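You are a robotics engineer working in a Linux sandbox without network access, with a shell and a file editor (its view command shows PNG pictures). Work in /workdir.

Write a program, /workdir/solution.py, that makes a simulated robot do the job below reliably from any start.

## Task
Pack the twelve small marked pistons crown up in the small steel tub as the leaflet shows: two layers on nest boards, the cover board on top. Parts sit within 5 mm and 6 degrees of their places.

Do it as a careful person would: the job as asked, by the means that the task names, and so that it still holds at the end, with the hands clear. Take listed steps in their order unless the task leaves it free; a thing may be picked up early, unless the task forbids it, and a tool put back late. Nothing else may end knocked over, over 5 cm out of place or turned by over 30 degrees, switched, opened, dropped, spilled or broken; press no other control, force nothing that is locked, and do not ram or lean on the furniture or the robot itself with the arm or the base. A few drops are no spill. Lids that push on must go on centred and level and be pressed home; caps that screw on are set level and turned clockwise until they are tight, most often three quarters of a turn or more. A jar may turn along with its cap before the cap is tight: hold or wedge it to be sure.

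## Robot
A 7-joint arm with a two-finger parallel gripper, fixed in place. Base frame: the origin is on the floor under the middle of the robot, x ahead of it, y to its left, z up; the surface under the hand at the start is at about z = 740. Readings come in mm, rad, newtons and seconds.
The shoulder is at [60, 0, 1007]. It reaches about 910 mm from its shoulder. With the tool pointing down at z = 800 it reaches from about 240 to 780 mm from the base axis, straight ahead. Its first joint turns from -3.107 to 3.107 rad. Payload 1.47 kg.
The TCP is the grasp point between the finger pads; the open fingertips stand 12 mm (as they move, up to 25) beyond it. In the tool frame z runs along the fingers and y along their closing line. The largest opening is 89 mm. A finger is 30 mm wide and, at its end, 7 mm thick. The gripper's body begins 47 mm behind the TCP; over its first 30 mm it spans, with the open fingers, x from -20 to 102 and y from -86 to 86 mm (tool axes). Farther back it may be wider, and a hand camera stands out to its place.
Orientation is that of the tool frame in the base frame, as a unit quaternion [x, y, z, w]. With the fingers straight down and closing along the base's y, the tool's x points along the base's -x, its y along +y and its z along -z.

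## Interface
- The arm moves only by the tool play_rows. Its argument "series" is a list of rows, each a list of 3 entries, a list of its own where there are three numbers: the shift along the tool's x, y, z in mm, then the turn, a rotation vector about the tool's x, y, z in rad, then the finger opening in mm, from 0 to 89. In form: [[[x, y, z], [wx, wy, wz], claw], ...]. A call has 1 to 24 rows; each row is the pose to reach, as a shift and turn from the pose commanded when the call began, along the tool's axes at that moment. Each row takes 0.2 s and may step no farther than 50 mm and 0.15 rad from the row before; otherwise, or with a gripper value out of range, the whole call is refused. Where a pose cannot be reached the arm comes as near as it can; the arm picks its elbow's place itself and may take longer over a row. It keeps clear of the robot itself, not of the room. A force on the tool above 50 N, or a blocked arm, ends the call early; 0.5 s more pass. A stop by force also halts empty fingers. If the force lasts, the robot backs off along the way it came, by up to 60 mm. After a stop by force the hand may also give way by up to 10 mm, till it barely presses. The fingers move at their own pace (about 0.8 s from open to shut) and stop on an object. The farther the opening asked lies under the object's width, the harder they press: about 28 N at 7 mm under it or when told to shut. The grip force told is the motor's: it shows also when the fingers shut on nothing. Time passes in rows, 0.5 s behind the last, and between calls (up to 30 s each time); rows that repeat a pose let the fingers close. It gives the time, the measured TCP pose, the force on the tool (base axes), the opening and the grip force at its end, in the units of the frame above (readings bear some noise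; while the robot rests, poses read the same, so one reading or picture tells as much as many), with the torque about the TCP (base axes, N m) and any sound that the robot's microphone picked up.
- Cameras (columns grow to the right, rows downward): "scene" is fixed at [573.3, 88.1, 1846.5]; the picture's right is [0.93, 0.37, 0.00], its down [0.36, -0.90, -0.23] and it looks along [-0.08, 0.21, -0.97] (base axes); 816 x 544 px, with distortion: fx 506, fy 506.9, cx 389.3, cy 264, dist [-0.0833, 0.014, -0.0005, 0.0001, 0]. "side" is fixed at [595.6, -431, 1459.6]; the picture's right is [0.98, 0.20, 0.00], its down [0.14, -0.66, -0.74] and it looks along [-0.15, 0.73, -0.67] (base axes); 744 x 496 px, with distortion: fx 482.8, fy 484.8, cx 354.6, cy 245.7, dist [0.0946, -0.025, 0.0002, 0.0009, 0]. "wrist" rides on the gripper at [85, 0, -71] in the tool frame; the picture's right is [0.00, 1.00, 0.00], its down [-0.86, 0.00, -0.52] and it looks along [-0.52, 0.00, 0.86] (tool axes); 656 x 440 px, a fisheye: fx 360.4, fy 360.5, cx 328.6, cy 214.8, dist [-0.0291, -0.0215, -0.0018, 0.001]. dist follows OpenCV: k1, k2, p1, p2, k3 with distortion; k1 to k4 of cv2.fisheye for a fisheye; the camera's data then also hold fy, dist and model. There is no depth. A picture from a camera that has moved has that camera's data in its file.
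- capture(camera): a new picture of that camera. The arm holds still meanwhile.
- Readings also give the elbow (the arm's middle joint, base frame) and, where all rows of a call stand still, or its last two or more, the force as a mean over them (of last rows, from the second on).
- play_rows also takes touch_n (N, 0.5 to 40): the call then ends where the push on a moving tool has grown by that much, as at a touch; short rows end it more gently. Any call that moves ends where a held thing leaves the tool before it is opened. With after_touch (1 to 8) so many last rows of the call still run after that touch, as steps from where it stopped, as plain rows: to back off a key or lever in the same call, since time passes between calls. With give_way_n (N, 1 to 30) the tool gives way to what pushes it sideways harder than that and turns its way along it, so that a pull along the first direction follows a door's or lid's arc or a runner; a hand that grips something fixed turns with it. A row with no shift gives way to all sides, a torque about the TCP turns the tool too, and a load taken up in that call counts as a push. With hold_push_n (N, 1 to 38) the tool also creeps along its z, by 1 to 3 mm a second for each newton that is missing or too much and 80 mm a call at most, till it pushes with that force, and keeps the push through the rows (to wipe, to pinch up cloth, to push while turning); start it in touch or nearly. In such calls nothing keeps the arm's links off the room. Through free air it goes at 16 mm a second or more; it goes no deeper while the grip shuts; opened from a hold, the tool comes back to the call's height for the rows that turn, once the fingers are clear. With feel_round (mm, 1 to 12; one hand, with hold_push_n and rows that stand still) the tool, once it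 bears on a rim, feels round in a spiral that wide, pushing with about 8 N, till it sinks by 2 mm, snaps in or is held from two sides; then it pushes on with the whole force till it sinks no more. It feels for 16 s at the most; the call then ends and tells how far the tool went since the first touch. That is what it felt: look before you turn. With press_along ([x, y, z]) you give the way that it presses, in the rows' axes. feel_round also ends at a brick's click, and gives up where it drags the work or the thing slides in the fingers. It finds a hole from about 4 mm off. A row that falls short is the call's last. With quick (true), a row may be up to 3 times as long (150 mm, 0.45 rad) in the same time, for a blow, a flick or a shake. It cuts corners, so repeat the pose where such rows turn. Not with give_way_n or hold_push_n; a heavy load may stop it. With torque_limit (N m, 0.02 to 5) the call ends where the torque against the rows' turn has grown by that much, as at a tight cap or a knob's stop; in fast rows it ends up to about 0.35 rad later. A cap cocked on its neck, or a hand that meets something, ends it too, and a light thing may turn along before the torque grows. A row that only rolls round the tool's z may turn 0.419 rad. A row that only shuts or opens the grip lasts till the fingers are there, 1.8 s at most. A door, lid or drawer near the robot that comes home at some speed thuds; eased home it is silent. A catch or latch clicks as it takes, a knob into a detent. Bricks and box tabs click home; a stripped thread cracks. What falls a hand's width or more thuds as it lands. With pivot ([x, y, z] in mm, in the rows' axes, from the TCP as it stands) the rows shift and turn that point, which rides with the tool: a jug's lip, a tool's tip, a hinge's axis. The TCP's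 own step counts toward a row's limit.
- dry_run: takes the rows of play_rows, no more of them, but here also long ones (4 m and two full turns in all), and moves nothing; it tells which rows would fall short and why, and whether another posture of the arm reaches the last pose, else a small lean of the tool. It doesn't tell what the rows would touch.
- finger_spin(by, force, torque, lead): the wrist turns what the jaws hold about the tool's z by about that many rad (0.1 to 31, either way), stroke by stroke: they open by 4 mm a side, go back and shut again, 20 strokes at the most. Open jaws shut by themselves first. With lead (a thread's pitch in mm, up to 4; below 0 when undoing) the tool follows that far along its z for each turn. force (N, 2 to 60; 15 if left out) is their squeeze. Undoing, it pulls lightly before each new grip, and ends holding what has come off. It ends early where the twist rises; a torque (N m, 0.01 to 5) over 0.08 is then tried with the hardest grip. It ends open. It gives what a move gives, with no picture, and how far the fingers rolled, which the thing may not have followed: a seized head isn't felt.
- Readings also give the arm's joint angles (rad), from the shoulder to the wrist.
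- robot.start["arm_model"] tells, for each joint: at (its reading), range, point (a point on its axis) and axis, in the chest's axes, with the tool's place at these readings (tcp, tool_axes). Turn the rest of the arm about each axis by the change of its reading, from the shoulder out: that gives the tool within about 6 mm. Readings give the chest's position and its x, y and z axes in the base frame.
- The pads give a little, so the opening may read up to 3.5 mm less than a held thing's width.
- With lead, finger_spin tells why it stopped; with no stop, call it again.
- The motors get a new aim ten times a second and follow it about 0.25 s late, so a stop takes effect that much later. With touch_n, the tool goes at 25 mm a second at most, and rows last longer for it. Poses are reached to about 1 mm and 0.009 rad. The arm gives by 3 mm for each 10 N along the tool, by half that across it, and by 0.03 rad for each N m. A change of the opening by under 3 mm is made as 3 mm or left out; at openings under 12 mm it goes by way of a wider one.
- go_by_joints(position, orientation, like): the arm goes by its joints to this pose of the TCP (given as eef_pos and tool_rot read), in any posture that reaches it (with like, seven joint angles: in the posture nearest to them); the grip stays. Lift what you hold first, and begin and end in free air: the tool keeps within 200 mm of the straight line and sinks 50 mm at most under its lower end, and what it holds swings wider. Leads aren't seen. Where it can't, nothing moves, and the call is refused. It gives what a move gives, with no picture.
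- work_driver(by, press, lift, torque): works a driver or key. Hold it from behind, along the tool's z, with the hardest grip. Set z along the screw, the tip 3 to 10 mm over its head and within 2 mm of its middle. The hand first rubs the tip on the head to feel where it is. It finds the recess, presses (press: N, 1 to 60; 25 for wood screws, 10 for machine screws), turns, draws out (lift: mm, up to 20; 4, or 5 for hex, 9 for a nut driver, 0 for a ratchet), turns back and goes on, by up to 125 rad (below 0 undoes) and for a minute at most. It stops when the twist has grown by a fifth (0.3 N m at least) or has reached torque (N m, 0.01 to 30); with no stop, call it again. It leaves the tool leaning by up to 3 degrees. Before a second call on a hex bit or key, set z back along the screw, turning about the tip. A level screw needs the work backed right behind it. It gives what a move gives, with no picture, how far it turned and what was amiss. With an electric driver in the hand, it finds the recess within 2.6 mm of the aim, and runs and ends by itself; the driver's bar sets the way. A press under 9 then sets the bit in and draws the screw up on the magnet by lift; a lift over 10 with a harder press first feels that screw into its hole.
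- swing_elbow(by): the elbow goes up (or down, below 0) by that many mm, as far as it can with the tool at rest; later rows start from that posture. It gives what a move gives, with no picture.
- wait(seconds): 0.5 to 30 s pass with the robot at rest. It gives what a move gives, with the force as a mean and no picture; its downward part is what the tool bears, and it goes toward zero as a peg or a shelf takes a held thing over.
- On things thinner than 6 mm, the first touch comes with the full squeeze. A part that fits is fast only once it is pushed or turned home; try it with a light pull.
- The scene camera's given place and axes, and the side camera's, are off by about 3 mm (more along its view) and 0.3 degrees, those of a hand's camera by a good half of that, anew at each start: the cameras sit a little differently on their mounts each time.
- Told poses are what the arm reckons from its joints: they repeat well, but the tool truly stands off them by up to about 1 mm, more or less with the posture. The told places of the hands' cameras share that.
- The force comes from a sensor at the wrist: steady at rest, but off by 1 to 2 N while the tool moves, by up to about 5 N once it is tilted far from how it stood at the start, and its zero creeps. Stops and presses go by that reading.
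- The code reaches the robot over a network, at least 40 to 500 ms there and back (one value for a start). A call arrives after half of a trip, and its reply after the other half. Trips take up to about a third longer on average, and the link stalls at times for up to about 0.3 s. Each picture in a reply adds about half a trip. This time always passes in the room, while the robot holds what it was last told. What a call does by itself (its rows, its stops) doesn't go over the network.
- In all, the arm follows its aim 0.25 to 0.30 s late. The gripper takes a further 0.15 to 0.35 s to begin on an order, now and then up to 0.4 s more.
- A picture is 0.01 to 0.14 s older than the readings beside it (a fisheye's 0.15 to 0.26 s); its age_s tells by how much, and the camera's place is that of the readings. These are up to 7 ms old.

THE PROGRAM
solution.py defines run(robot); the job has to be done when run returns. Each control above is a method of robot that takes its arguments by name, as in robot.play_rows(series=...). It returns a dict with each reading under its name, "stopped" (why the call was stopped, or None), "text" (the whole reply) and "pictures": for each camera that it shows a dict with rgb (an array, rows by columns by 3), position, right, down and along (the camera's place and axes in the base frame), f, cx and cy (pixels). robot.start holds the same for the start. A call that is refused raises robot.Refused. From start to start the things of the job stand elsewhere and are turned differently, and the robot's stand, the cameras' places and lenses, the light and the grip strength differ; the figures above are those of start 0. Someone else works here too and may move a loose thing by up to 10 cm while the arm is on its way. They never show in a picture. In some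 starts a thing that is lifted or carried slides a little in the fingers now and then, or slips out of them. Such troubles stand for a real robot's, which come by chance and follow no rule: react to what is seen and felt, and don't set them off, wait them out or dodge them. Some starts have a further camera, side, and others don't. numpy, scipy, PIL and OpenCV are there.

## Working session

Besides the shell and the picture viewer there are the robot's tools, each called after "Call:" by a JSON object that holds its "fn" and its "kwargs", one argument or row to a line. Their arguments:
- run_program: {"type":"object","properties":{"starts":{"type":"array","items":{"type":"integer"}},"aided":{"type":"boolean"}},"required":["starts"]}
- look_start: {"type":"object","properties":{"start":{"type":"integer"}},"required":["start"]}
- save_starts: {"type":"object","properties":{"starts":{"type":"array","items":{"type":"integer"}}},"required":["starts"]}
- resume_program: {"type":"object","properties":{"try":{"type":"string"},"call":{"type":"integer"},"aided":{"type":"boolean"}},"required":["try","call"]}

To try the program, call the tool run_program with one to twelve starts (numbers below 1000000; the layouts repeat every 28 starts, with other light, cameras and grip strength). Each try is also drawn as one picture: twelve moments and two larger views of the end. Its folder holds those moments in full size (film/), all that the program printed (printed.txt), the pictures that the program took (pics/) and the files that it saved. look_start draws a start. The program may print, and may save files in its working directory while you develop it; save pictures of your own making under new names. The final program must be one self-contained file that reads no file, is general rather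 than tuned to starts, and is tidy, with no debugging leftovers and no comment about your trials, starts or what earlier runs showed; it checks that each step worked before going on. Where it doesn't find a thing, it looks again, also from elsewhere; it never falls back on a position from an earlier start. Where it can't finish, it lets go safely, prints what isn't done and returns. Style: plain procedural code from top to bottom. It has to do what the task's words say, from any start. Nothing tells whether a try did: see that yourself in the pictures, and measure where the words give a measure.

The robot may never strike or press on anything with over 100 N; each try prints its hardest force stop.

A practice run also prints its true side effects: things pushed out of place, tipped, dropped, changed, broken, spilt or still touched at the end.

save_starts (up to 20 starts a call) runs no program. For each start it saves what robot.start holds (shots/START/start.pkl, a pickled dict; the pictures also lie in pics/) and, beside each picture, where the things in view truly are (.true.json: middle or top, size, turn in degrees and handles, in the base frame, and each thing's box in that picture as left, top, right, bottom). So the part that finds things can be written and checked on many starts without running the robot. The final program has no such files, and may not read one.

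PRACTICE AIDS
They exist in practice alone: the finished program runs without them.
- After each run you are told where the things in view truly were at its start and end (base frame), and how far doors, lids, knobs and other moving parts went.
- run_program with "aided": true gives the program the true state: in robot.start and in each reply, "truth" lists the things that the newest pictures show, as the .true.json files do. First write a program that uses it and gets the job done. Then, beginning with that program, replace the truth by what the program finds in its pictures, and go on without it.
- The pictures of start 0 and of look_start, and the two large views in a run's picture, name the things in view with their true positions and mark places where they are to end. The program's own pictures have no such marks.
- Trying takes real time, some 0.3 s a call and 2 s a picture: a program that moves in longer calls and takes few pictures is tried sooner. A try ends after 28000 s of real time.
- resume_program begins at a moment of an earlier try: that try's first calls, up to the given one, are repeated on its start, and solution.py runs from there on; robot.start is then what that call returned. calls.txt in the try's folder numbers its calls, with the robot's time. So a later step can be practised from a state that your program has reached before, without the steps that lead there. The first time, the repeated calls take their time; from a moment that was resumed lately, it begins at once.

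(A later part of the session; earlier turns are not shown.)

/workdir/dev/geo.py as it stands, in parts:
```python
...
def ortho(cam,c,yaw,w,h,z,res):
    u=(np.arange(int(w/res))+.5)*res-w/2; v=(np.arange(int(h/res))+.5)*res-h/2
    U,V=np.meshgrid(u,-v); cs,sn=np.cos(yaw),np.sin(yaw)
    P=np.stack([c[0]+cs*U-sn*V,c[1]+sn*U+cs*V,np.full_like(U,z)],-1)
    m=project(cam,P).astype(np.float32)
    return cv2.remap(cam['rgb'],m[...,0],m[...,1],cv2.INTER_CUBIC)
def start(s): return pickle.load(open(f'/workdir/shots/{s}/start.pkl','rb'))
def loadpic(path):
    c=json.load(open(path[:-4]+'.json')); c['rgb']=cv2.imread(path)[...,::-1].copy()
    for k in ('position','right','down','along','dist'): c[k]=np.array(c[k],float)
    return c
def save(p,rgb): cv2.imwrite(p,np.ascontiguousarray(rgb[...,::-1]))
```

View /workdir/v/a.png

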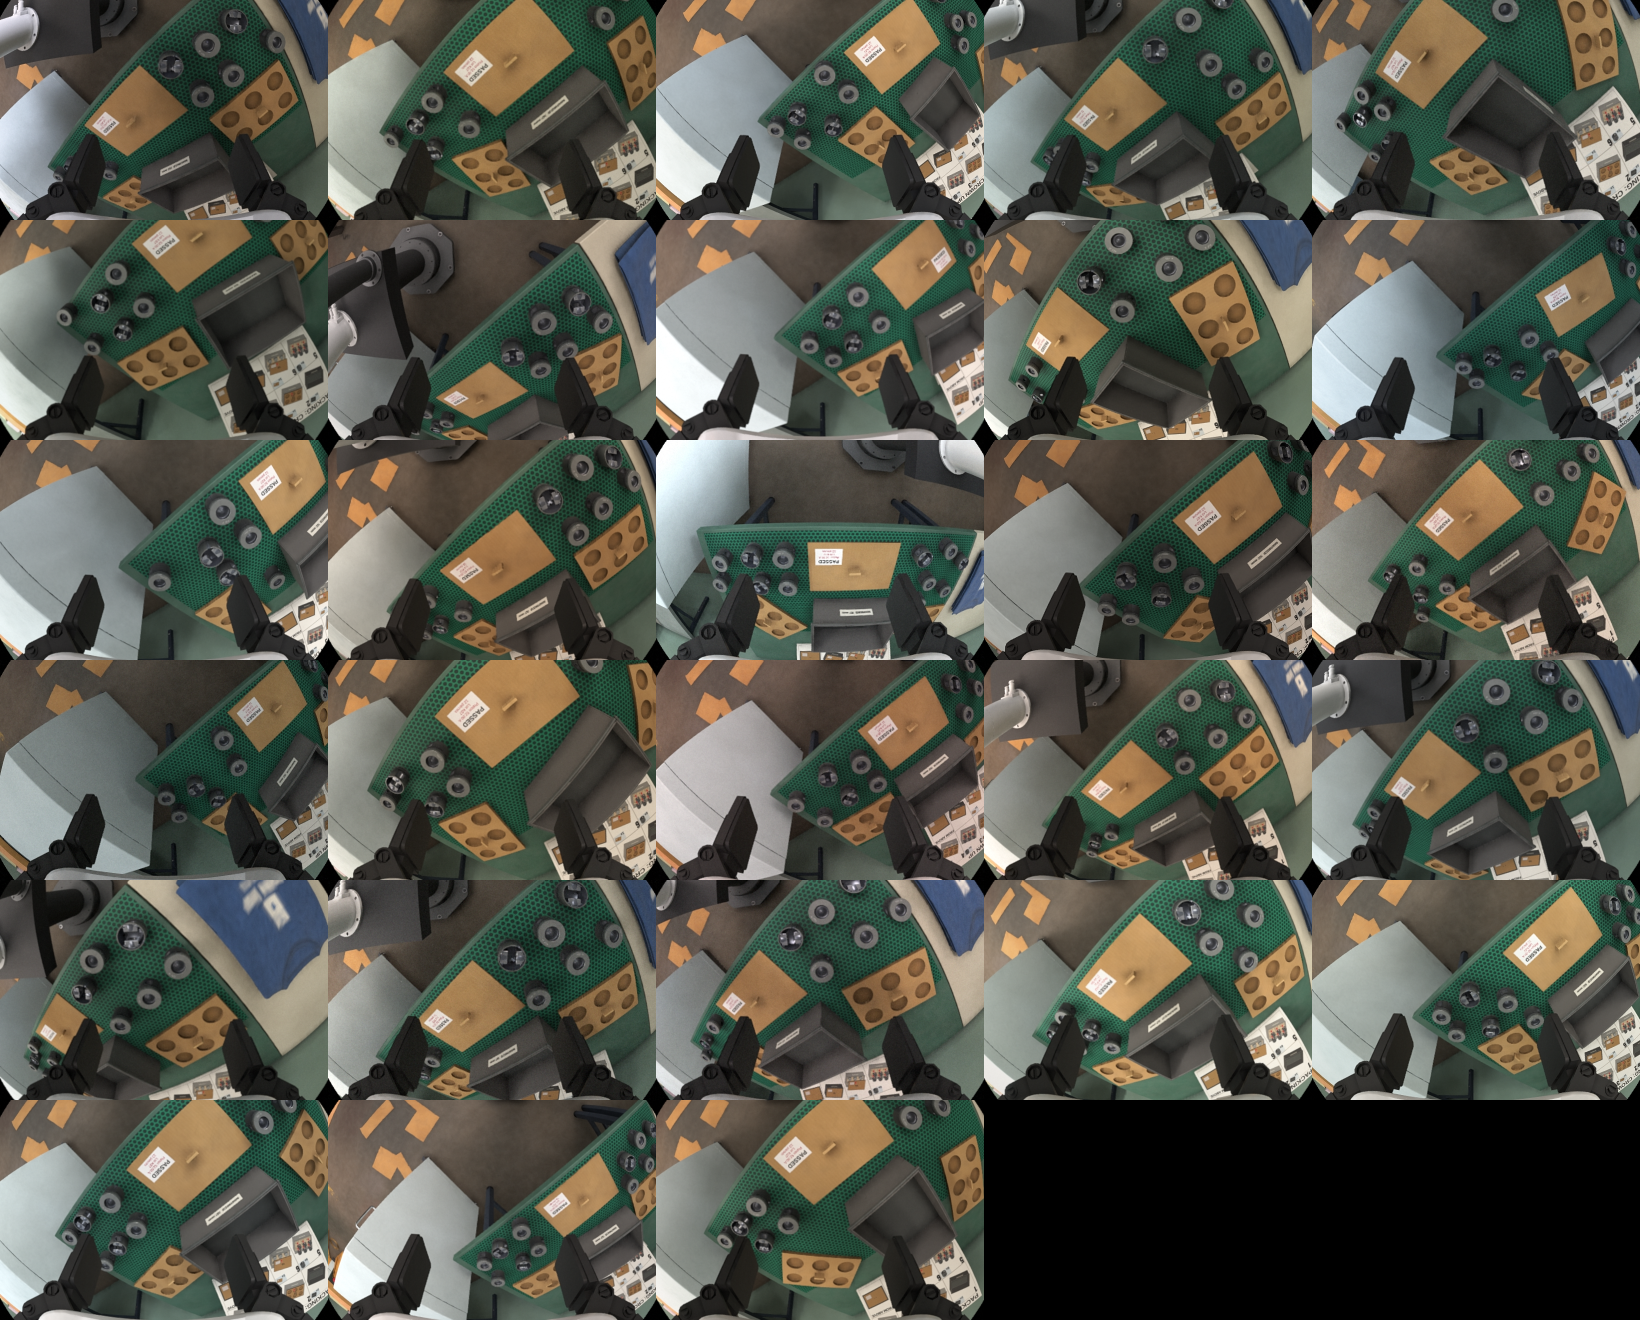

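```bash
cd /workdir; cat > dev/p0.py <<'E'
import numpy as np, cv2
from scipy.spatial.transform import Rotation
SHOULDER = np.array([60.0, 0.0, 1007.0])
state={}
def wrap(a): return (a+np.pi)%(2*np.pi)-np.pi
def aim(heading, lean=0.0):
    c,s,cl,sl=np.cos(heading),np.sin(heading),np.cos(lean),np.sin(lean)
    return np.array([[c*cl,s,c*sl],[s*cl,-c,s*sl],[sl,0,-cl]])
def note(r):
    state['r']=r; state['p']=np.array(r['eef_pos'],float); state['R']=Rotation.from_quat(r['tool_rot']).as_matrix(); return r
def move(robot,p,R,w,step=45,rest=0,**kw):
    p=np.array(p,float)
    d=state['R'].T@(p-state['p']); rv=Rotation.from_matrix(state['R'].T@R).as_rotvec()
    n=max(1,int(np.ceil(max(np.linalg.norm(d)/step,np.linalg.norm(rv)/0.14))))
    rows=[[list(d*min(k,n)/n),list(rv*min(k,n)/n),w] for k in range(1,n+1+rest)][:24]
    return note(robot.play_rows(series=rows,**kw))
def view(xy,z,az=None,lean=np.radians(31)):
    az=np.arctan2(xy[1],xy[0]-60) if az is None else az
    R=aim(az,lean); return np.array([*xy,z])-R@[85,0,-71],R
def polar(az,r): return SHOULDER[:2]+r*np.array([np.cos(az),np.sin(az)])
E
cat dev/p0.py dev/geo.py > solution.py; cat >> solution.py <<'E'
def run(robot):
    note(robot.start)
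    cam=robot.start['pictures']['scene']
    o=ortho(cam,(60,0),0,1800,1800,740,6).astype(np.float32)+1
    g=np.log(o[...,1]/np.sqrt(o[...,0]*o[...,2]))>0.2
    v,u=np.nonzero(g); x=(u-150)*6; y=(150-v)*6; r=np.hypot(x,y); k=(r>350)&(r<800)
    az=np.arctan2((y/r)[k].sum(),(x/r)[k].sum()); print('az',np.degrees(az))
    p,R=view(polar(az,590),1200)
    try:
        r=note(robot.go_by_joints(position=list(p),orientation=list(Rotation.from_matrix(R).as_quat()),like=[az,0.1,0,1.3,0,1.0,0]))
    except robot.Refused as e: print(e); return
    print(r['joint angles'],r['time'])
    for da,rr,z in ((0,590,1200),(0.5,590,1200),(-0.5,590,1200),(0,650,1090)):
        p,R=view(polar(az+da,rr),z)
        r=move(robot,p,R,89,rest=2); print(np.round(state['p']-p,1),r['joint angles'],r['time'])
        robot.capture(camera='wrist')
    p,R=view(polar(az-1.0,400),1200); move(robot,p,R,89);p,R=view(polar(az-1.6,330),1150); move(robot,p,R,89)
    robot.capture(camera='scene')
E
```

```text
(no output)
```

Call:
{"fn": "run_program", "kwargs": {
  "starts": [1,2,4,7,8,10,12,14,15,18,26,27]
}}

```text
start 1: the program ran to its end; ended at 23 s after 12 calls; force stops 0; side effects: none; picture: runs/009_start1/film.png
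truly, at the start (base frame, mm): small steel tub middle [589.0, 397.0, 794.0], turned -43.0 degrees; nest board middle [409.0, 626.0, 758.0], turned -140.0 degrees; small marked piston middle [169.0, 555.0, 763.0], turned -49.0 degrees; small marked piston middle [226.0, 497.0, 763.0], turned 6.0 degrees; small marked piston middle [310.0, 444.0, 763.0], turned 31.0 degrees; small marked piston middle [101.0, 500.0, 763.0], turned 103.0 degrees; small marked piston middle [175.0, 423.0, 763.0], turned 137.0 degrees; small marked piston middle [227.0, 348.0, 763.0], turned -167.0 degrees; nest board middle [799.0, 217.0, 758.0], turned 27.0 degrees; small marked piston middle [584.0, 155.0, 763.0], turned 43.0 degrees; small marked piston middle [671.0, 47.0, 763.0], turned 101.0 degrees; small marked piston middle [742.0, 1.0, 763.0], turned 146.0 degrees; small marked piston middle [512.0, 77.0, 763.0], turned 76.0 degrees; small marked piston middle [580.0, 18.0, 763.0], turned -136.0 degrees; small marked piston middle [637.0, -80.0, 763.0], turned 71.0 degrees; cover board middle [429.0, 247.0, 754.0], turned -45.0 degrees
truly, at the end (base frame, mm): small steel tub middle [589.0, 397.0, 794.0], turned -43.0 degrees; nest board middle [409.0, 626.0, 758.0], turned -140.0 degrees; small marked piston middle [169.0, 555.0, 763.0], turned -49.0 degrees; small marked piston middle [226.0, 497.0, 763.0], turned 6.0 degrees; small marked piston middle [310.0, 444.0, 763.0], turned 31.0 degrees; small marked piston middle [101.0, 500.0, 763.0], turned 103.0 degrees; small marked piston middle [175.0, 423.0, 763.0], turned 137.0 degrees; small marked piston middle [227.0, 348.0, 763.0], turned -167.0 degrees; nest board middle [799.0, 217.0, 758.0], turned 27.0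 degrees; small marked piston middle [584.0, 155.0, 763.0], turned 43.0 degrees; small marked piston middle [671.0, 47.0, 763.0], turned 101.0 degrees; small marked piston middle [742.0, 1.0, 763.0], turned 146.0 degrees; small marked piston middle [512.0, 77.0, 763.0], turned 76.0 degrees; small marked piston middle [580.0, 18.0, 763.0], turned -136.0 degrees; small marked piston middle [637.0, -80.0, 763.0], turned 71.0 degrees; cover board middle [429.0, 247.0, 754.0], turned -45.0 degrees
az 38.76267886856235
[0.698, -0.136, -0.019, 2.032, -0.007, 0.707, 0.009] 3.8
[ 0.6 -0.2  0.5] [0.698, -0.134, -0.021, 2.03, -0.005, 0.707, 0.003] 5.3
[-0.8 -0.7 -0.8] [0.923, -0.147, 0.241, 2.044, 0.059, 0.696, -0.049] 8.5
[-1.8 -1.9 -0.3] [0.382, -0.147, -0.199, 2.044, -0.042, 0.7, 0.03] 12.7
[ 0.9  0.2 -0.9] [0.607, 0.155, 0.07, 2.021, -0.037, 0.429, 0.028] 16.1

start 2: the program ran to its end; ended at 21 s after 12 calls; force stops 0; side effects: none; picture: runs/009_start2/film.png
truly, at the start (base frame, mm): 
truly, at the end (base frame, mm): 
az 31.009847840523474
[0.588, -0.133, -0.047, 2.032, -0.009, 0.707, 0.002] 4.0
[-0.7 -0.2  0.7] [0.588, -0.14, -0.045, 2.037, -0.007, 0.7, 0.01] 5.4
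[-0.5  0.2 -1.9] [0.817, -0.138, 0.216, 2.037, 0.037, 0.7, -0.026] 8.2
[ 2.2  0.1 -0.9] [0.286, -0.131, -0.236, 2.026, -0.037, 0.707, 0.021] 11.9
[ 1.1  0.1 -1.8] [0.51, 0.155, 0.033, 2.023, -0.031, 0.424, 0.026] 14.7

start 4: the program ran to its end; ended at 19 s after 12 calls; force stops 0; side effects: none; picture: runs/009_start4/film.png
truly, at the start (base frame, mm): 
truly, at the end (base frame, mm): 
az 35.4191232154652
[0.611, -0.134, 0.007, 2.032, 0.003, 0.707, -0.002] 3.5
[-0.3  0.7 -0.1] [0.611, -0.14, 0.009, 2.04, 0.002, 0.693, 0.0] 4.8
[-0.4 -0.4  0.2] [0.838, -0.143, 0.267, 2.033, 0.056, 0.707, -0.038] 7.4
[ 1.4  0.3 -1.8] [0.353, -0.131, -0.222, 2.026, -0.047, 0.71, 0.035] 11.0
[-1.   0.  -0.3] [0.576, 0.147, 0.044, 2.032, -0.014, 0.419, 0.01] 13.6

start 7: the program ran to its end; ended at 23 s after 12 calls; force stops 0; side effects: none; picture: runs/009_start7/film.png
truly, at the start (base frame, mm): small steel tub middle [549.0, 395.0, 794.0], turned -60.0 degrees; nest board middle [315.0, 590.0, 758.0], turned -48.0 degrees; small marked piston middle [134.0, 519.0, 763.0], turned -56.0 degrees; small marked piston middle [191.0, 462.0, 763.0], turned 19.0 degrees; small marked piston middle [269.0, 400.0, 763.0], turned 42.0 degrees; small marked piston middle [70.0, 453.0, 763.0], turned 100.0 degrees; small marked piston middle [117.0, 386.0, 763.0], turned 140.0 degrees; small marked piston middle [195.0, 336.0, 763.0], turned -167.0 degrees; nest board middle [752.0, 162.0, 758.0], turned -56.0 degrees; small marked piston middle [535.0, 118.0, 763.0], turned 37.0 degrees; small marked piston middle [604.0, 48.0, 763.0], turned 82.0 degrees; small marked piston middle [660.0, -8.0, 763.0], turned 129.0 degrees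; small marked piston middle [456.0, 45.0, 763.0], turned 176.0 degrees; small marked piston middle [522.0, -16.0, 763.0], turned -111.0 degrees; small marked piston middle [605.0, -78.0, 763.0], turned 71.0 degrees; cover board middle [359.0, 229.0, 754.0], turned 137.0 degrees
truly, at the end (base frame, mm): small steel tub middle [549.0, 395.0, 794.0], turned -60.0 degrees; nest board middle [315.0, 590.0, 758.0], turned -48.0 degrees; small marked piston middle [134.0, 519.0, 763.0], turned -56.0 degrees; small marked piston middle [191.0, 462.0, 763.0], turned 19.0 degrees; small marked piston middle [269.0, 400.0, 763.0], turned 42.0 degrees; small marked piston middle [70.0, 453.0, 763.0], turned 100.0 degrees; small marked piston middle [117.0, 386.0, 763.0], turned 140.0 degrees; small marked piston middle [195.0, 336.0, 763.0], turned -167.0 degrees; nest board middle [752.0, 162.0, 758.0], turned -56.0 degrees; small marked piston middle [535.0, 118.0, 763.0], turned 37.0 degrees; small marked piston middle [604.0, 48.0, 763.0], turned 82.0 degrees; small marked piston middle [660.0, -8.0, 763.0], turned 129.0 degrees; small marked piston middle [456.0, 45.0, 763.0], turned 176.0 degrees; small marked piston middle [522.0, -16.0, 763.0], turned -111.0 degrees; small marked piston middle [605.0, -78.0, 763.0], turned 71.0 degrees; cover board middle [359.0, 229.0, 754.0], turned 137.0 degrees
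az 37.34666230051187
[0.623, -0.133, 0.028, 2.03, 0.009, 0.707, -0.005] 3.6
[-0.5 -0.9  0. ] [0.621, -0.141, 0.03, 2.04, 0.0, 0.7, 0.0] 5.1
[-0.7  0.3  0.7] [0.852, -0.143, 0.286, 2.033, 0.065, 0.705, -0.045] 8.3
[ 0.1 -1.5 -2.3] [0.374, -0.141, -0.213, 2.044, -0.049, 0.693, 0.037] 12.6
[-1.3  0.4  1. ] [0.6, 0.147, 0.054, 2.026, -0.021, 0.429, 0.014] 16.0

start 8: the program ran to its end; ended at 22 s after 12 calls; force stops 0; side effects: none; picture: runs/009_start8/film.png
truly, at the start (base frame, mm): small steel tub middle [642.0, 372.0, 794.0], turned 56.0 degrees; nest board middle [451.0, 548.0, 758.0], turned -146.0 degrees; small marked piston middle [257.0, 463.0, 763.0], turned -145.0 degrees; small marked piston middle [322.0, 403.0, 763.0], turned 2.0 degrees; small marked piston middle [411.0, 312.0, 763.0], turned 45.0 degrees; small marked piston middle [203.0, 398.0, 763.0], turned 95.0 degrees; small marked piston middle [268.0, 311.0, 763.0], turned 148.0 degrees; small marked piston middle [346.0, 248.0, 763.0], turned 180.0 degrees; nest board middle [881.0, 193.0, 758.0], turned -58.0 degrees; small marked piston middle [725.0, 131.0, 763.0], turned 41.0 degrees; small marked piston middle [780.0, 54.0, 763.0], turned 85.0 degrees; small marked piston middle [858.0, -16.0, 763.0], turned 100.0 degrees; small marked piston middle [613.0, -8.0, 763.0], turned 133.0 degrees; small marked piston middle [773.0, -69.0, 763.0], turned -158.0 degrees; small marked piston middle [715.0, -124.0, 763.0], turned -133.0 degrees; cover board middle [509.0, 124.0, 754.0], turned -45.0 degrees
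truly, at the end (base frame, mm): small steel tub middle [642.0, 372.0, 794.0], turned 56.0 degrees; nest board middle [451.0, 548.0, 758.0], turned -146.0 degrees; small marked piston middle [257.0, 463.0, 763.0], turned -145.0 degrees; small marked piston middle [322.0, 403.0, 763.0], turned 2.0 degrees; small marked piston middle [411.0, 312.0, 763.0], turned 45.0 degrees; small marked piston middle [203.0, 398.0, 763.0], turned 95.0 degrees; small marked piston middle [268.0, 311.0, 763.0], turned 148.0 degrees; small marked piston middle [346.0, 248.0, 763.0], turned 180.0 degrees; nest board middle [881.0, 193.0, 758.0], turned -58.0 degrees; small marked piston middle [725.0, 131.0, 763.0], turned 41.0 degrees; small marked piston middle [780.0, 54.0, 763.0], turned 85.0 degrees; small marked piston middle [858.0, -16.0, 763.0], turned 100.0 degrees; small marked piston middle [613.0, -8.0, 763.0], turned 133.0 degrees; small marked piston middle [773.0, -69.0, 763.0], turned -158.0 degrees; small marked piston middle [715.0, -124.0, 763.0], turned -133.0 degrees; cover board middle [509.0, 124.0, 754.0], turned -45.0 degrees
az 21.746792241624732
[0.372, -0.133, 0.007, 2.028, 0.005, 0.709, 0.0] 3.5
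[-0.8 -0.3 -0.8] [0.374, -0.14, 0.005, 2.042, 0.005, 0.693, -0.01] 5.0
[ 0.2  0.7 -0.4] [0.606, -0.138, 0.262, 2.028, 0.052, 0.709, -0.033] 8.2
[ 1.5  0.2 -1.7] [0.089, -0.131, -0.201, 2.028, -0.033, 0.705, 0.021] 12.3
[0.8 0.3 0. ] [0.319, 0.152, 0.061, 2.026, -0.023, 0.419, 0.017] 15.4

start 10: the program ran to its end; ended at 19 s after 12 calls; force stops 0; side effects: none; picture: runs/009_start10/film.png
truly, at the start (base frame, mm): 
truly, at the end (base frame, mm): 
az 43.611978622664495
[0.824, -0.138, -0.059, 2.035, -0.016, 0.7, 0.01] 4.1
[ 0.7 -0.2 -0.7] [0.824, -0.136, -0.061, 2.037, -0.014, 0.696, 0.007] 5.3
[-0.7 -0.2  0.6] [1.04, -0.14, 0.209, 2.032, 0.049, 0.709, -0.035] 7.9
[ 0.3 -0.9 -2. ] [0.497, -0.14, -0.227, 2.039, -0.047, 0.7, 0.033] 11.5
[-0.7  0.6  0. ] [0.714, 0.15, 0.049, 2.026, -0.012, 0.426, 0.014] 14.0

start 12: the program ran to its end; ended at 19 s after 12 calls; force stops 0; side effects: none; picture: runs/009_start12/film.png
truly, at the start (base frame, mm): 
truly, at the end (base frame, mm): 
az -24.77441355169766
[-0.475, -0.134, 0.04, 2.03, 0.007, 0.709, -0.007] 3.1
[-0.1  0.1  0. ] [-0.475, -0.14, 0.038, 2.039, 0.016, 0.698, -0.01] 4.3
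[ 0.5  0.1 -1.3] [-0.208, -0.14, 0.262, 2.037, 0.058, 0.7, -0.038] 6.9
[ 0.2 -0.7  1.8] [-0.672, -0.141, -0.244, 2.032, -0.066, 0.703, 0.044] 10.5
[0.9 0.7 1.6] [-0.414, 0.15, -0.017, 2.019, 0.017, 0.433, -0.009] 13.3

start 14: the program ran to its end; ended at 20 s after 12 calls; force stops 0; side effects: none; picture: runs/009_start14/film.png
truly, at the start (base frame, mm): small steel tub middle [637.0, 407.0, 794.0], turned -46.0 degrees; nest board middle [443.0, 658.0, 758.0], turned -11.0 degrees; small marked piston middle [257.0, 562.0, 763.0], turned -42.0 degrees; small marked piston middle [318.0, 502.0, 763.0], turned -34.0 degrees; small marked piston middle [389.0, 433.0, 763.0], turned 78.0 degrees; small marked piston middle [194.0, 488.0, 763.0], turned 93.0 degrees; small marked piston middle [221.0, 402.0, 763.0], turned 139.0 degrees; small marked piston middle [308.0, 367.0, 763.0], turned -160.0 degrees; nest board middle [847.0, 264.0, 758.0], turned 43.0 degrees; small marked piston middle [686.0, 180.0, 763.0], turned 37.0 degrees; small marked piston middle [738.0, 80.0, 763.0], turned 102.0 degrees; small marked piston middle [854.0, 64.0, 763.0], turned 124.0 degrees; small marked piston middle [610.0, 96.0, 763.0], turned 57.0 degrees; small marked piston middle [650.0, -8.0, 763.0], turned -133.0 degrees; small marked piston middle [779.0, -5.0, 763.0], turned 109.0 degrees; cover board middle [460.0, 248.0, 754.0], turned -46.0 degrees
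truly, at the end (base frame, mm): small steel tub middle [637.0, 407.0, 794.0], turned -46.0 degrees; nest board middle [443.0, 658.0, 758.0], turned -11.0 degrees; small marked piston middle [257.0, 562.0, 763.0], turned -42.0 degrees; small marked piston middle [318.0, 502.0, 763.0], turned -34.0 degrees; small marked piston middle [389.0, 433.0, 763.0], turned 78.0 degrees; small marked piston middle [194.0, 488.0, 763.0], turned 93.0 degrees; small marked piston middle [221.0, 402.0, 763.0], turned 139.0 degrees; small marked piston middle [308.0, 367.0, 763.0], turned -160.0 degrees; nest board middle [847.0, 264.0, 758.0], turned 43.0 degrees; small marked piston middle [686.0, 180.0, 763.0], turned 37.0 degrees; small marked piston middle [738.0, 80.0, 763.0], turned 102.0 degrees; small marked piston middle [854.0, 64.0, 763.0], turned 124.0 degrees; small marked piston middle [610.0, 96.0, 763.0], turned 57.0 degrees; small marked piston middle [650.0, -8.0, 763.0], turned -133.0 degrees; small marked piston middle [779.0, -5.0, 763.0], turned 109.0 degrees; cover board middle [460.0, 248.0, 754.0], turned -46.0 degrees
az 39.82193076604997
[0.623, -0.138, 0.066, 2.037, 0.019, 0.702, -0.009] 3.6
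[0.4 0.7 0. ] [0.625, -0.131, 0.066, 2.026, 0.017, 0.712, -0.017] 4.9
[-0.8 -0.2 -0.7] [0.932, -0.145, 0.251, 2.042, 0.054, 0.695, -0.038] 7.7
[-0.2 -0.5  0.5] [0.396, -0.141, -0.19, 2.037, -0.047, 0.7, 0.035] 11.4
[-1.1 -0.1 -0.7] [0.618, 0.15, 0.079, 2.026, -0.016, 0.429, 0.01] 14.4

start 15: the program ran to its end; ended at 21 s after 12 calls; force stops 0; side effects: none; picture: runs/009_start15/film.png
truly, at the start (base frame, mm): 
truly, at the end (base frame, mm): 
az 27.437535538085715
[0.363, -0.134, 0.11, 2.03, 0.026, 0.707, -0.021] 3.9
[-0.3 -0.2 -0.9] [0.471, -0.136, 0.007, 2.035, 0.003, 0.703, -0.003] 5.2
[0.7 0.4 0.8] [0.702, -0.14, 0.262, 2.03, 0.054, 0.707, -0.033] 7.8
[ 0.4 -0.2 -1.1] [0.178, -0.138, -0.19, 2.039, -0.042, 0.696, 0.028] 11.4
[-0.2  1.   1.3] [0.412, 0.15, 0.07, 2.023, -0.014, 0.428, 0.009] 14.7

start 18: the program ran to its end; ended at 21 s after 12 calls; force stops 0; side effects: none; picture: runs/009_start18/film.png
truly, at the start (base frame, mm): 
truly, at the end (base frame, mm): 
az 45.51357898131301
[0.848, -0.134, -0.054, 2.032, -0.005, 0.705, 0.0] 2.8
[-0.9  0.8 -0.2] [0.848, -0.136, -0.049, 2.033, -0.017, 0.705, 0.019] 4.3
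[-0.2 -0.7 -0.8] [1.063, -0.143, 0.22, 2.04, 0.044, 0.7, -0.03] 7.4
[ 1.8  0.9 -1.3] [0.525, -0.134, -0.22, 2.032, -0.04, 0.698, 0.023] 11.5
[-0.1  1.   0.3] [0.74, 0.154, 0.058, 2.018, -0.021, 0.438, 0.021] 14.7

start 26: the program ran to its end; ended at 19 s after 12 calls; force stops 0; side effects: none; picture: runs/009_start26/film.png
truly, at the start (base frame, mm): 
truly, at the end (base frame, mm): 
az 26.539268882125704
[0.408, -0.134, 0.054, 2.032, 0.007, 0.703, -0.002] 4.0
[-0.6 -1.1  0.3] [0.408, -0.14, 0.052, 2.037, 0.009, 0.702, -0.003] 5.2
[-1.  -0.1  0. ] [0.646, -0.147, 0.302, 2.037, 0.072, 0.703, -0.051] 7.8
[ 1.6  0.2 -0.6] [0.185, -0.133, -0.209, 2.03, -0.045, 0.702, 0.028] 11.4
[0.5 0.7 0.7] [0.415, 0.152, 0.049, 2.021, -0.016, 0.429, 0.014] 14.0

start 27: the program ran to its end; ended at 21 s after 12 calls; force stops 0; side effects: none; picture: runs/009_start27/film.png
truly, at the start (base frame, mm): 
truly, at the end (base frame, mm): 
az 41.82457334531554
[0.677, -0.14, 0.047, 2.037, 0.017, 0.702, -0.016] 3.7
[0.2 0.8 0.1] [0.677, -0.134, 0.052, 2.033, 0.009, 0.702, 0.0] 5.1
[-0.9 -0.8 -1.6] [0.904, -0.145, 0.311, 2.039, 0.07, 0.703, -0.054] 8.0
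[-0.5 -1.3 -0.8] [0.426, -0.138, -0.187, 2.032, -0.045, 0.71, 0.031] 12.0
[-0.1  0.7  1. ] [0.649, 0.148, 0.084, 2.026, -0.028, 0.422, 0.023] 15.2
```

```bash
cd /workdir; ls runs; tail -n 6 runs/009_start{1,7,12}/printed.txt
```

```text
001_start0
004_start7
005_start20
006_start20
007_start20
008_start19
008_start20
009_start1
009_start10
009_start12
009_start14
009_start15
009_start18
009_start2
009_start26
009_start27
009_start4
009_start7
009_start8
==> runs/009_start1/printed.txt <==
az 38.76267886856235
[0.698, -0.136, -0.019, 2.032, -0.007, 0.707, 0.009] 3.8
[ 0.6 -0.2  0.5] [0.698, -0.134, -0.021, 2.03, -0.005, 0.707, 0.003] 5.3
[-0.8 -0.7 -0.8] [0.923, -0.147, 0.241, 2.044, 0.059, 0.696, -0.049] 8.5
[-1.8 -1.9 -0.3] [0.382, -0.147, -0.199, 2.044, -0.042, 0.7, 0.03] 12.7
[ 0.9  0.2 -0.9] [0.607, 0.155, 0.07, 2.021, -0.037, 0.429, 0.028] 16.1

==> runs/009_start7/printed.txt <==
az 37.34666230051187
[0.623, -0.133, 0.028, 2.03, 0.009, 0.707, -0.005] 3.6
[-0.5 -0.9  0. ] [0.621, -0.141, 0.03, 2.04, 0.0, 0.7, 0.0] 5.1
[-0.7  0.3  0.7] [0.852, -0.143, 0.286, 2.033, 0.065, 0.705, -0.045] 8.3
[ 0.1 -1.5 -2.3] [0.374, -0.141, -0.213, 2.044, -0.049, 0.693, 0.037] 12.6
[-1.3  0.4  1. ] [0.6, 0.147, 0.054, 2.026, -0.021, 0.429, 0.014] 16.0

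==> runs/009_start12/printed.txt <==
az -24.77441355169766
[-0.475, -0.134, 0.04, 2.03, 0.007, 0.709, -0.007] 3.1
[-0.1  0.1  0. ] [-0.475, -0.14, 0.038, 2.039, 0.016, 0.698, -0.01] 4.3
[ 0.5  0.1 -1.3] [-0.208, -0.14, 0.262, 2.037, 0.058, 0.7, -0.038] 6.9
[ 0.2 -0.7  1.8] [-0.672, -0.141, -0.244, 2.032, -0.066, 0.703, 0.044] 10.5
[0.9 0.7 1.6] [-0.414, 0.15, -0.017, 2.019, 0.017, 0.433, -0.009] 13.3
```

```bash
cd /workdir; ls; ls dev runs runs/009_start1 runs/009_start1/pics; cat dev/geo.py; cat dev/p0.py; cat dev/m1.py; cat solution.py
```

```text
dev
pics
runs
shots
solution.py
start0
v
dev:
base.py
geo.py
m1.py
m2.py
m3.py
p0.py

runs:
001_start0
004_start7
005_start20
006_start20
007_start20
008_start19
008_start20
009_start1
009_start10
009_start12
009_start14
009_start15
009_start18
009_start2
009_start26
009_start27
009_start4
009_start7
009_start8

runs/009_start1:
calls.txt
film
film.png
pics
printed.txt
solution.py

runs/009_start1/pics:
000_scene.json
000_scene.png
000_side.json
000_side.png
000_wrist.json
000_wrist.png
004_wrist.json
004_wrist.png
006_wrist.json
006_wrist.png
009_wrist.json
009_wrist.png
011_wrist.json
011_wrist.png
015_scene.json
015_scene.png
import numpy as np, cv2, pickle, json
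def project(cam, P):
    P=np.asarray(P,float)-np.asarray(cam['position'])
    x,y,z=P@np.asarray(cam['right']),P@np.asarray(cam['down']),P@np.asarray(cam['along'])
    k=cam['dist']
    if cam['model']=='fisheye':
        r=np.hypot(x,y)+1e-9; t=np.arctan2(r,z); t2=t*t
        s=t*(1+t2*(k[0]+t2*(k[1]+t2*(k[2]+t2*k[3]))))/r
        a,b=x*s,y*s
    else:
        x=x/z;y=y/z;r2=x*x+y*y;s=1+r2*(k[0]+r2*(k[1]+r2*k[4]))
        a=x*s+2*k[2]*x*y+k[3]*(r2+2*x*x); b=y*s+k[2]*(r2+2*y*y)+2*k[3]*x*y
    return np.stack([cam['cx']+cam['f']*a,cam['cy']+cam['fy']*b],-1)
def ray(cam,uv):
    uv=np.asarray(uv,float).reshape(-1,1,2)
    K=np.array([[cam['f'],0,cam['cx']],[0,cam['fy'],cam['cy']],[0,0,1]])
    D=np.array(cam['dist'],float)
    p=(cv2.fisheye.undistortPoints(uv,K,D) if cam['model']=='fisheye' else cv2.undistortPoints(uv,K,D)).reshape(-1,2)
    d=p[:,:1]*np.array(cam['right'])+p[:,1:]*np.array(cam['down'])+np.array(cam['along'])
    return d/np.linalg.norm(d,axis=1,keepdims=True)
def onz(cam,uv,z):
    d=ray(cam,uv);o=np.array(cam['position']);return o+d*((z-o[2])/d[:,2:])
def tri(obs):
    A=np.zeros((3,3));b=np.zeros(3)
    for cam,uv in obs:
        d=ray(cam,uv)[0];M=np.eye(3)-np.outer(d,d);A+=M;b+=M@np.array(cam['position'])
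    return np.linalg.solve(A,b)
def ortho(cam,c,yaw,w,h,z,res):
    u=(np.arange(int(w/res))+.5)*res-w/2; v=(np.arange(int(h/res))+.5)*res-h/2
    U,V=np.meshgrid(u,-v); cs,sn=np.cos(yaw),np.sin(yaw)
    P=np.stack([c[0]+cs*U-sn*V,c[1]+sn*U+cs*V,np.full_like(U,z)],-1)
    m=project(cam,P).astype(np.float32)
    return cv2.remap(cam['rgb'],m[...,0],m[...,1],cv2.INTER_CUBIC)
def start(s): return pickle.load(open(f'/workdir/shots/{s}/start.pkl','rb'))
def loadpic(path):
    c=json.load(open(path[:-4]+'.json')); c['rgb']=cv2.imread(path)[...,::-1].copy()
    for k in ('position','right','down','along','dist'): c[k]=np.array(c[k],float)
    return c
def save(p,rgb): cv2.imwrite(p,np.ascontiguousarray(rgb[...,::-1]))
import numpy as np, cv2
from scipy.spatial.transform import Rotation
SHOULDER = np.array([60.0, 0.0, 1007.0])
state={}
def wrap(a): return (a+np.pi)%(2*np.pi)-np.pi
def aim(heading, lean=0.0):
    c,s,cl,sl=np.cos(heading),np.sin(heading),np.cos(lean),np.sin(lean)
    return np.array([[c*cl,s,c*sl],[s*cl,-c,s*sl],[sl,0,-cl]])
def note(r):
    state['r']=r; state['p']=np.array(r['eef_pos'],float); state['R']=Rotation.from_quat(r['tool_rot']).as_matrix(); return r
def move(robot,p,R,w,step=45,rest=0,**kw):
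    p=np.array(p,float)
    d=state['R'].T@(p-state['p']); rv=Rotation.from_matrix(state['R'].T@R).as_rotvec()
    n=max(1,int(np.ceil(max(np.linalg.norm(d)/step,np.linalg.norm(rv)/0.14))))
    rows=[[list(d*min(k,n)/n),list(rv*min(k,n)/n),w] for k in range(1,n+1+rest)][:24]
    return note(robot.play_rows(series=rows,**kw))
def view(xy,z,az=None,lean=np.radians(31)):
    az=np.arctan2(xy[1],xy[0]-60) if az is None else az
    R=aim(az,lean); return np.array([*xy,z])-R@[85,0,-71],R
def polar(az,r): return SHOULDER[:2]+r*np.array([np.cos(az),np.sin(az)])
import sys; sys.path.insert(0,'dev')
from geo import *
R='runs/005_start20/pics/'
def grid(o,w,h,res,st=10):
    o=o.copy()
    for x in np.arange(-int(w/2/st)*st,w/2,st):
        X=int((x+w/2)/res); cv2.line(o,(X,0),(X,12),(255,255,0),1); 
        if x%20==0: cv2.putText(o,str(int(x)),(X-10,26),0,.4,(255,255,0),1)
    for y in np.arange(-int(h/2/st)*st,h/2,st):
        Y=int((h/2-y)/res); cv2.line(o,(0,Y),(12,Y),(255,255,0),1)
        if y%20==0: cv2.putText(o,str(int(y)),(14,Y+4),0,.4,(255,255,0),1)
    return o
g=lambda im:(255*(im/255.)**.6).astype(np.uint8)
D=np.radians
if __name__=='__main__':
    a=grid(g(ortho(loadpic(R+'004_wrist.png'),(506,357),D(-45),320,220,848,.4)),320,220,.4)
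    b=grid(g(ortho(loadpic(R+'006_wrist.png'),(506,357),D(-45),320,220,848,.4)),320,220,.4)
    c=grid(g(ortho(loadpic(R+'009_wrist.png'),(356,206),D(-47),320,220,744,.4)),320,220,.4)
    d=grid(g(ortho(start(20)['pictures']['scene'],(734,170),D(-46),320,220,752,.4)),320,220,.4)
    save('v/a.png',np.vstack([np.hstack([a,b]),np.hstack([c,d])]))
import numpy as np, cv2
from scipy.spatial.transform import Rotation
SHOULDER = np.array([60.0, 0.0, 1007.0])
state={}
def wrap(a): return (a+np.pi)%(2*np.pi)-np.pi
def aim(heading, lean=0.0):
    c,s,cl,sl=np.cos(heading),np.sin(heading),np.cos(lean),np.sin(lean)
    return np.array([[c*cl,s,c*sl],[s*cl,-c,s*sl],[sl,0,-cl]])
def note(r):
    state['r']=r; state['p']=np.array(r['eef_pos'],float); state['R']=Rotation.from_quat(r['tool_rot']).as_matrix(); return r
def move(robot,p,R,w,step=45,rest=0,**kw):
    p=np.array(p,float)
    d=state['R'].T@(p-state['p']); rv=Rotation.from_matrix(state['R'].T@R).as_rotvec()
    n=max(1,int(np.ceil(max(np.linalg.norm(d)/step,np.linalg.norm(rv)/0.14))))
    rows=[[list(d*min(k,n)/n),list(rv*min(k,n)/n),w] for k in range(1,n+1+rest)][:24]
    return note(robot.play_rows(series=rows,**kw))
def view(xy,z,az=None,lean=np.radians(31)):
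    az=np.arctan2(xy[1],xy[0]-60) if az is None else az
    R=aim(az,lean); return np.array([*xy,z])-R@[85,0,-71],R
def polar(az,r): return SHOULDER[:2]+r*np.array([np.cos(az),np.sin(az)])
import numpy as np, cv2, pickle, json
def project(cam, P):
    P=np.asarray(P,float)-np.asarray(cam['position'])
    x,y,z=P@np.asarray(cam['right']),P@np.asarray(cam['down']),P@np.asarray(cam['along'])
    k=cam['dist']
    if cam['model']=='fisheye':
        r=np.hypot(x,y)+1e-9; t=np.arctan2(r,z); t2=t*t
        s=t*(1+t2*(k[0]+t2*(k[1]+t2*(k[2]+t2*k[3]))))/r
        a,b=x*s,y*s
    else:
        x=x/z;y=y/z;r2=x*x+y*y;s=1+r2*(k[0]+r2*(k[1]+r2*k[4]))
        a=x*s+2*k[2]*x*y+k[3]*(r2+2*x*x); b=y*s+k[2]*(r2+2*y*y)+2*k[3]*x*y
    return np.stack([cam['cx']+cam['f']*a,cam['cy']+cam['fy']*b],-1)
def ray(cam,uv):
    uv=np.asarray(uv,float).reshape(-1,1,2)
    K=np.array([[cam['f'],0,cam['cx']],[0,cam['fy'],cam['cy']],[0,0,1]])
    D=np.array(cam['dist'],float)
    p=(cv2.fisheye.undistortPoints(uv,K,D) if cam['model']=='fisheye' else cv2.undistortPoints(uv,K,D)).reshape(-1,2)
    d=p[:,:1]*np.array(cam['right'])+p[:,1:]*np.array(cam['down'])+np.array(cam['along'])
    return d/np.linalg.norm(d,axis=1,keepdims=True)
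def onz(cam,uv,z):
    d=ray(cam,uv);o=np.array(cam['position']);return o+d*((z-o[2])/d[:,2:])
def tri(obs):
    A=np.zeros((3,3));b=np.zeros(3)
    for cam,uv in obs:
        d=ray(cam,uv)[0];M=np.eye(3)-np.outer(d,d);A+=M;b+=M@np.array(cam['position'])
    return np.linalg.solve(A,b)
def ortho(cam,c,yaw,w,h,z,res):
    u=(np.arange(int(w/res))+.5)*res-w/2; v=(np.arange(int(h/res))+.5)*res-h/2
    U,V=np.meshgrid(u,-v); cs,sn=np.cos(yaw),np.sin(yaw)
    P=np.stack([c[0]+cs*U-sn*V,c[1]+sn*U+cs*V,np.full_like(U,z)],-1)
    m=project(cam,P).astype(np.float32)
    return cv2.remap(cam['rgb'],m[...,0],m[...,1],cv2.INTER_CUBIC)
def start(s): return pickle.load(open(f'/workdir/shots/{s}/start.pkl','rb'))
def loadpic(path):
    c=json.load(open(path[:-4]+'.json')); c['rgb']=cv2.imread(path)[...,::-1].copy()
    for k in ('position','right','down','along','dist'): c[k]=np.array(c[k],float)
    return c
def save(p,rgb): cv2.imwrite(p,np.ascontiguousarray(rgb[...,::-1]))
def run(robot):
    note(robot.start)
    cam=robot.start['pictures']['scene']
    o=ortho(cam,(60,0),0,1800,1800,740,6).astype(np.float32)+1
    g=np.log(o[...,1]/np.sqrt(o[...,0]*o[...,2]))>0.2
    v,u=np.nonzero(g); x=(u-150)*6; y=(150-v)*6; r=np.hypot(x,y); k=(r>350)&(r<800)
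    az=np.arctan2((y/r)[k].sum(),(x/r)[k].sum()); print('az',np.degrees(az))
    p,R=view(polar(az,590),1200)
    try:
        r=note(robot.go_by_joints(position=list(p),orientation=list(Rotation.from_matrix(R).as_quat()),like=[az,0.1,0,1.3,0,1.0,0]))
    except robot.Refused as e: print(e); return
    print(r['joint angles'],r['time'])
    for da,rr,z in ((0,590,1200),(0.5,590,1200),(-0.5,590,1200),(0,650,1090)):
        p,R=view(polar(az+da,rr),z)
        r=move(robot,p,R,89,rest=2); print(np.round(state['p']-p,1),r['joint angles'],r['time'])
        robot.capture(camera='wrist')
    p,R=view(polar(az-1.0,400),1200); move(robot,p,R,89);p,R=view(polar(az-1.6,330),1150); move(robot,p,R,89)
    robot.capture(camera='scene')
```

```bash
cd /workdir; python3 -c "
import sys,glob; sys.path.insert(0,'dev')
from geo import *
rows=[]
for s in (1,8,14):
    f=sorted(glob.glob(f'runs/009_start{s}/pics/*wrist.png'))[1:]
    rows.append(np.hstack([cv2.resize(loadpic(x)['rgb'],None,fx=.75,fy=.75,interpolation=cv2.INTER_AREA) for x in f]))
save('v/a.png',np.vstack(rows))
"
```

```text
(no output)
```

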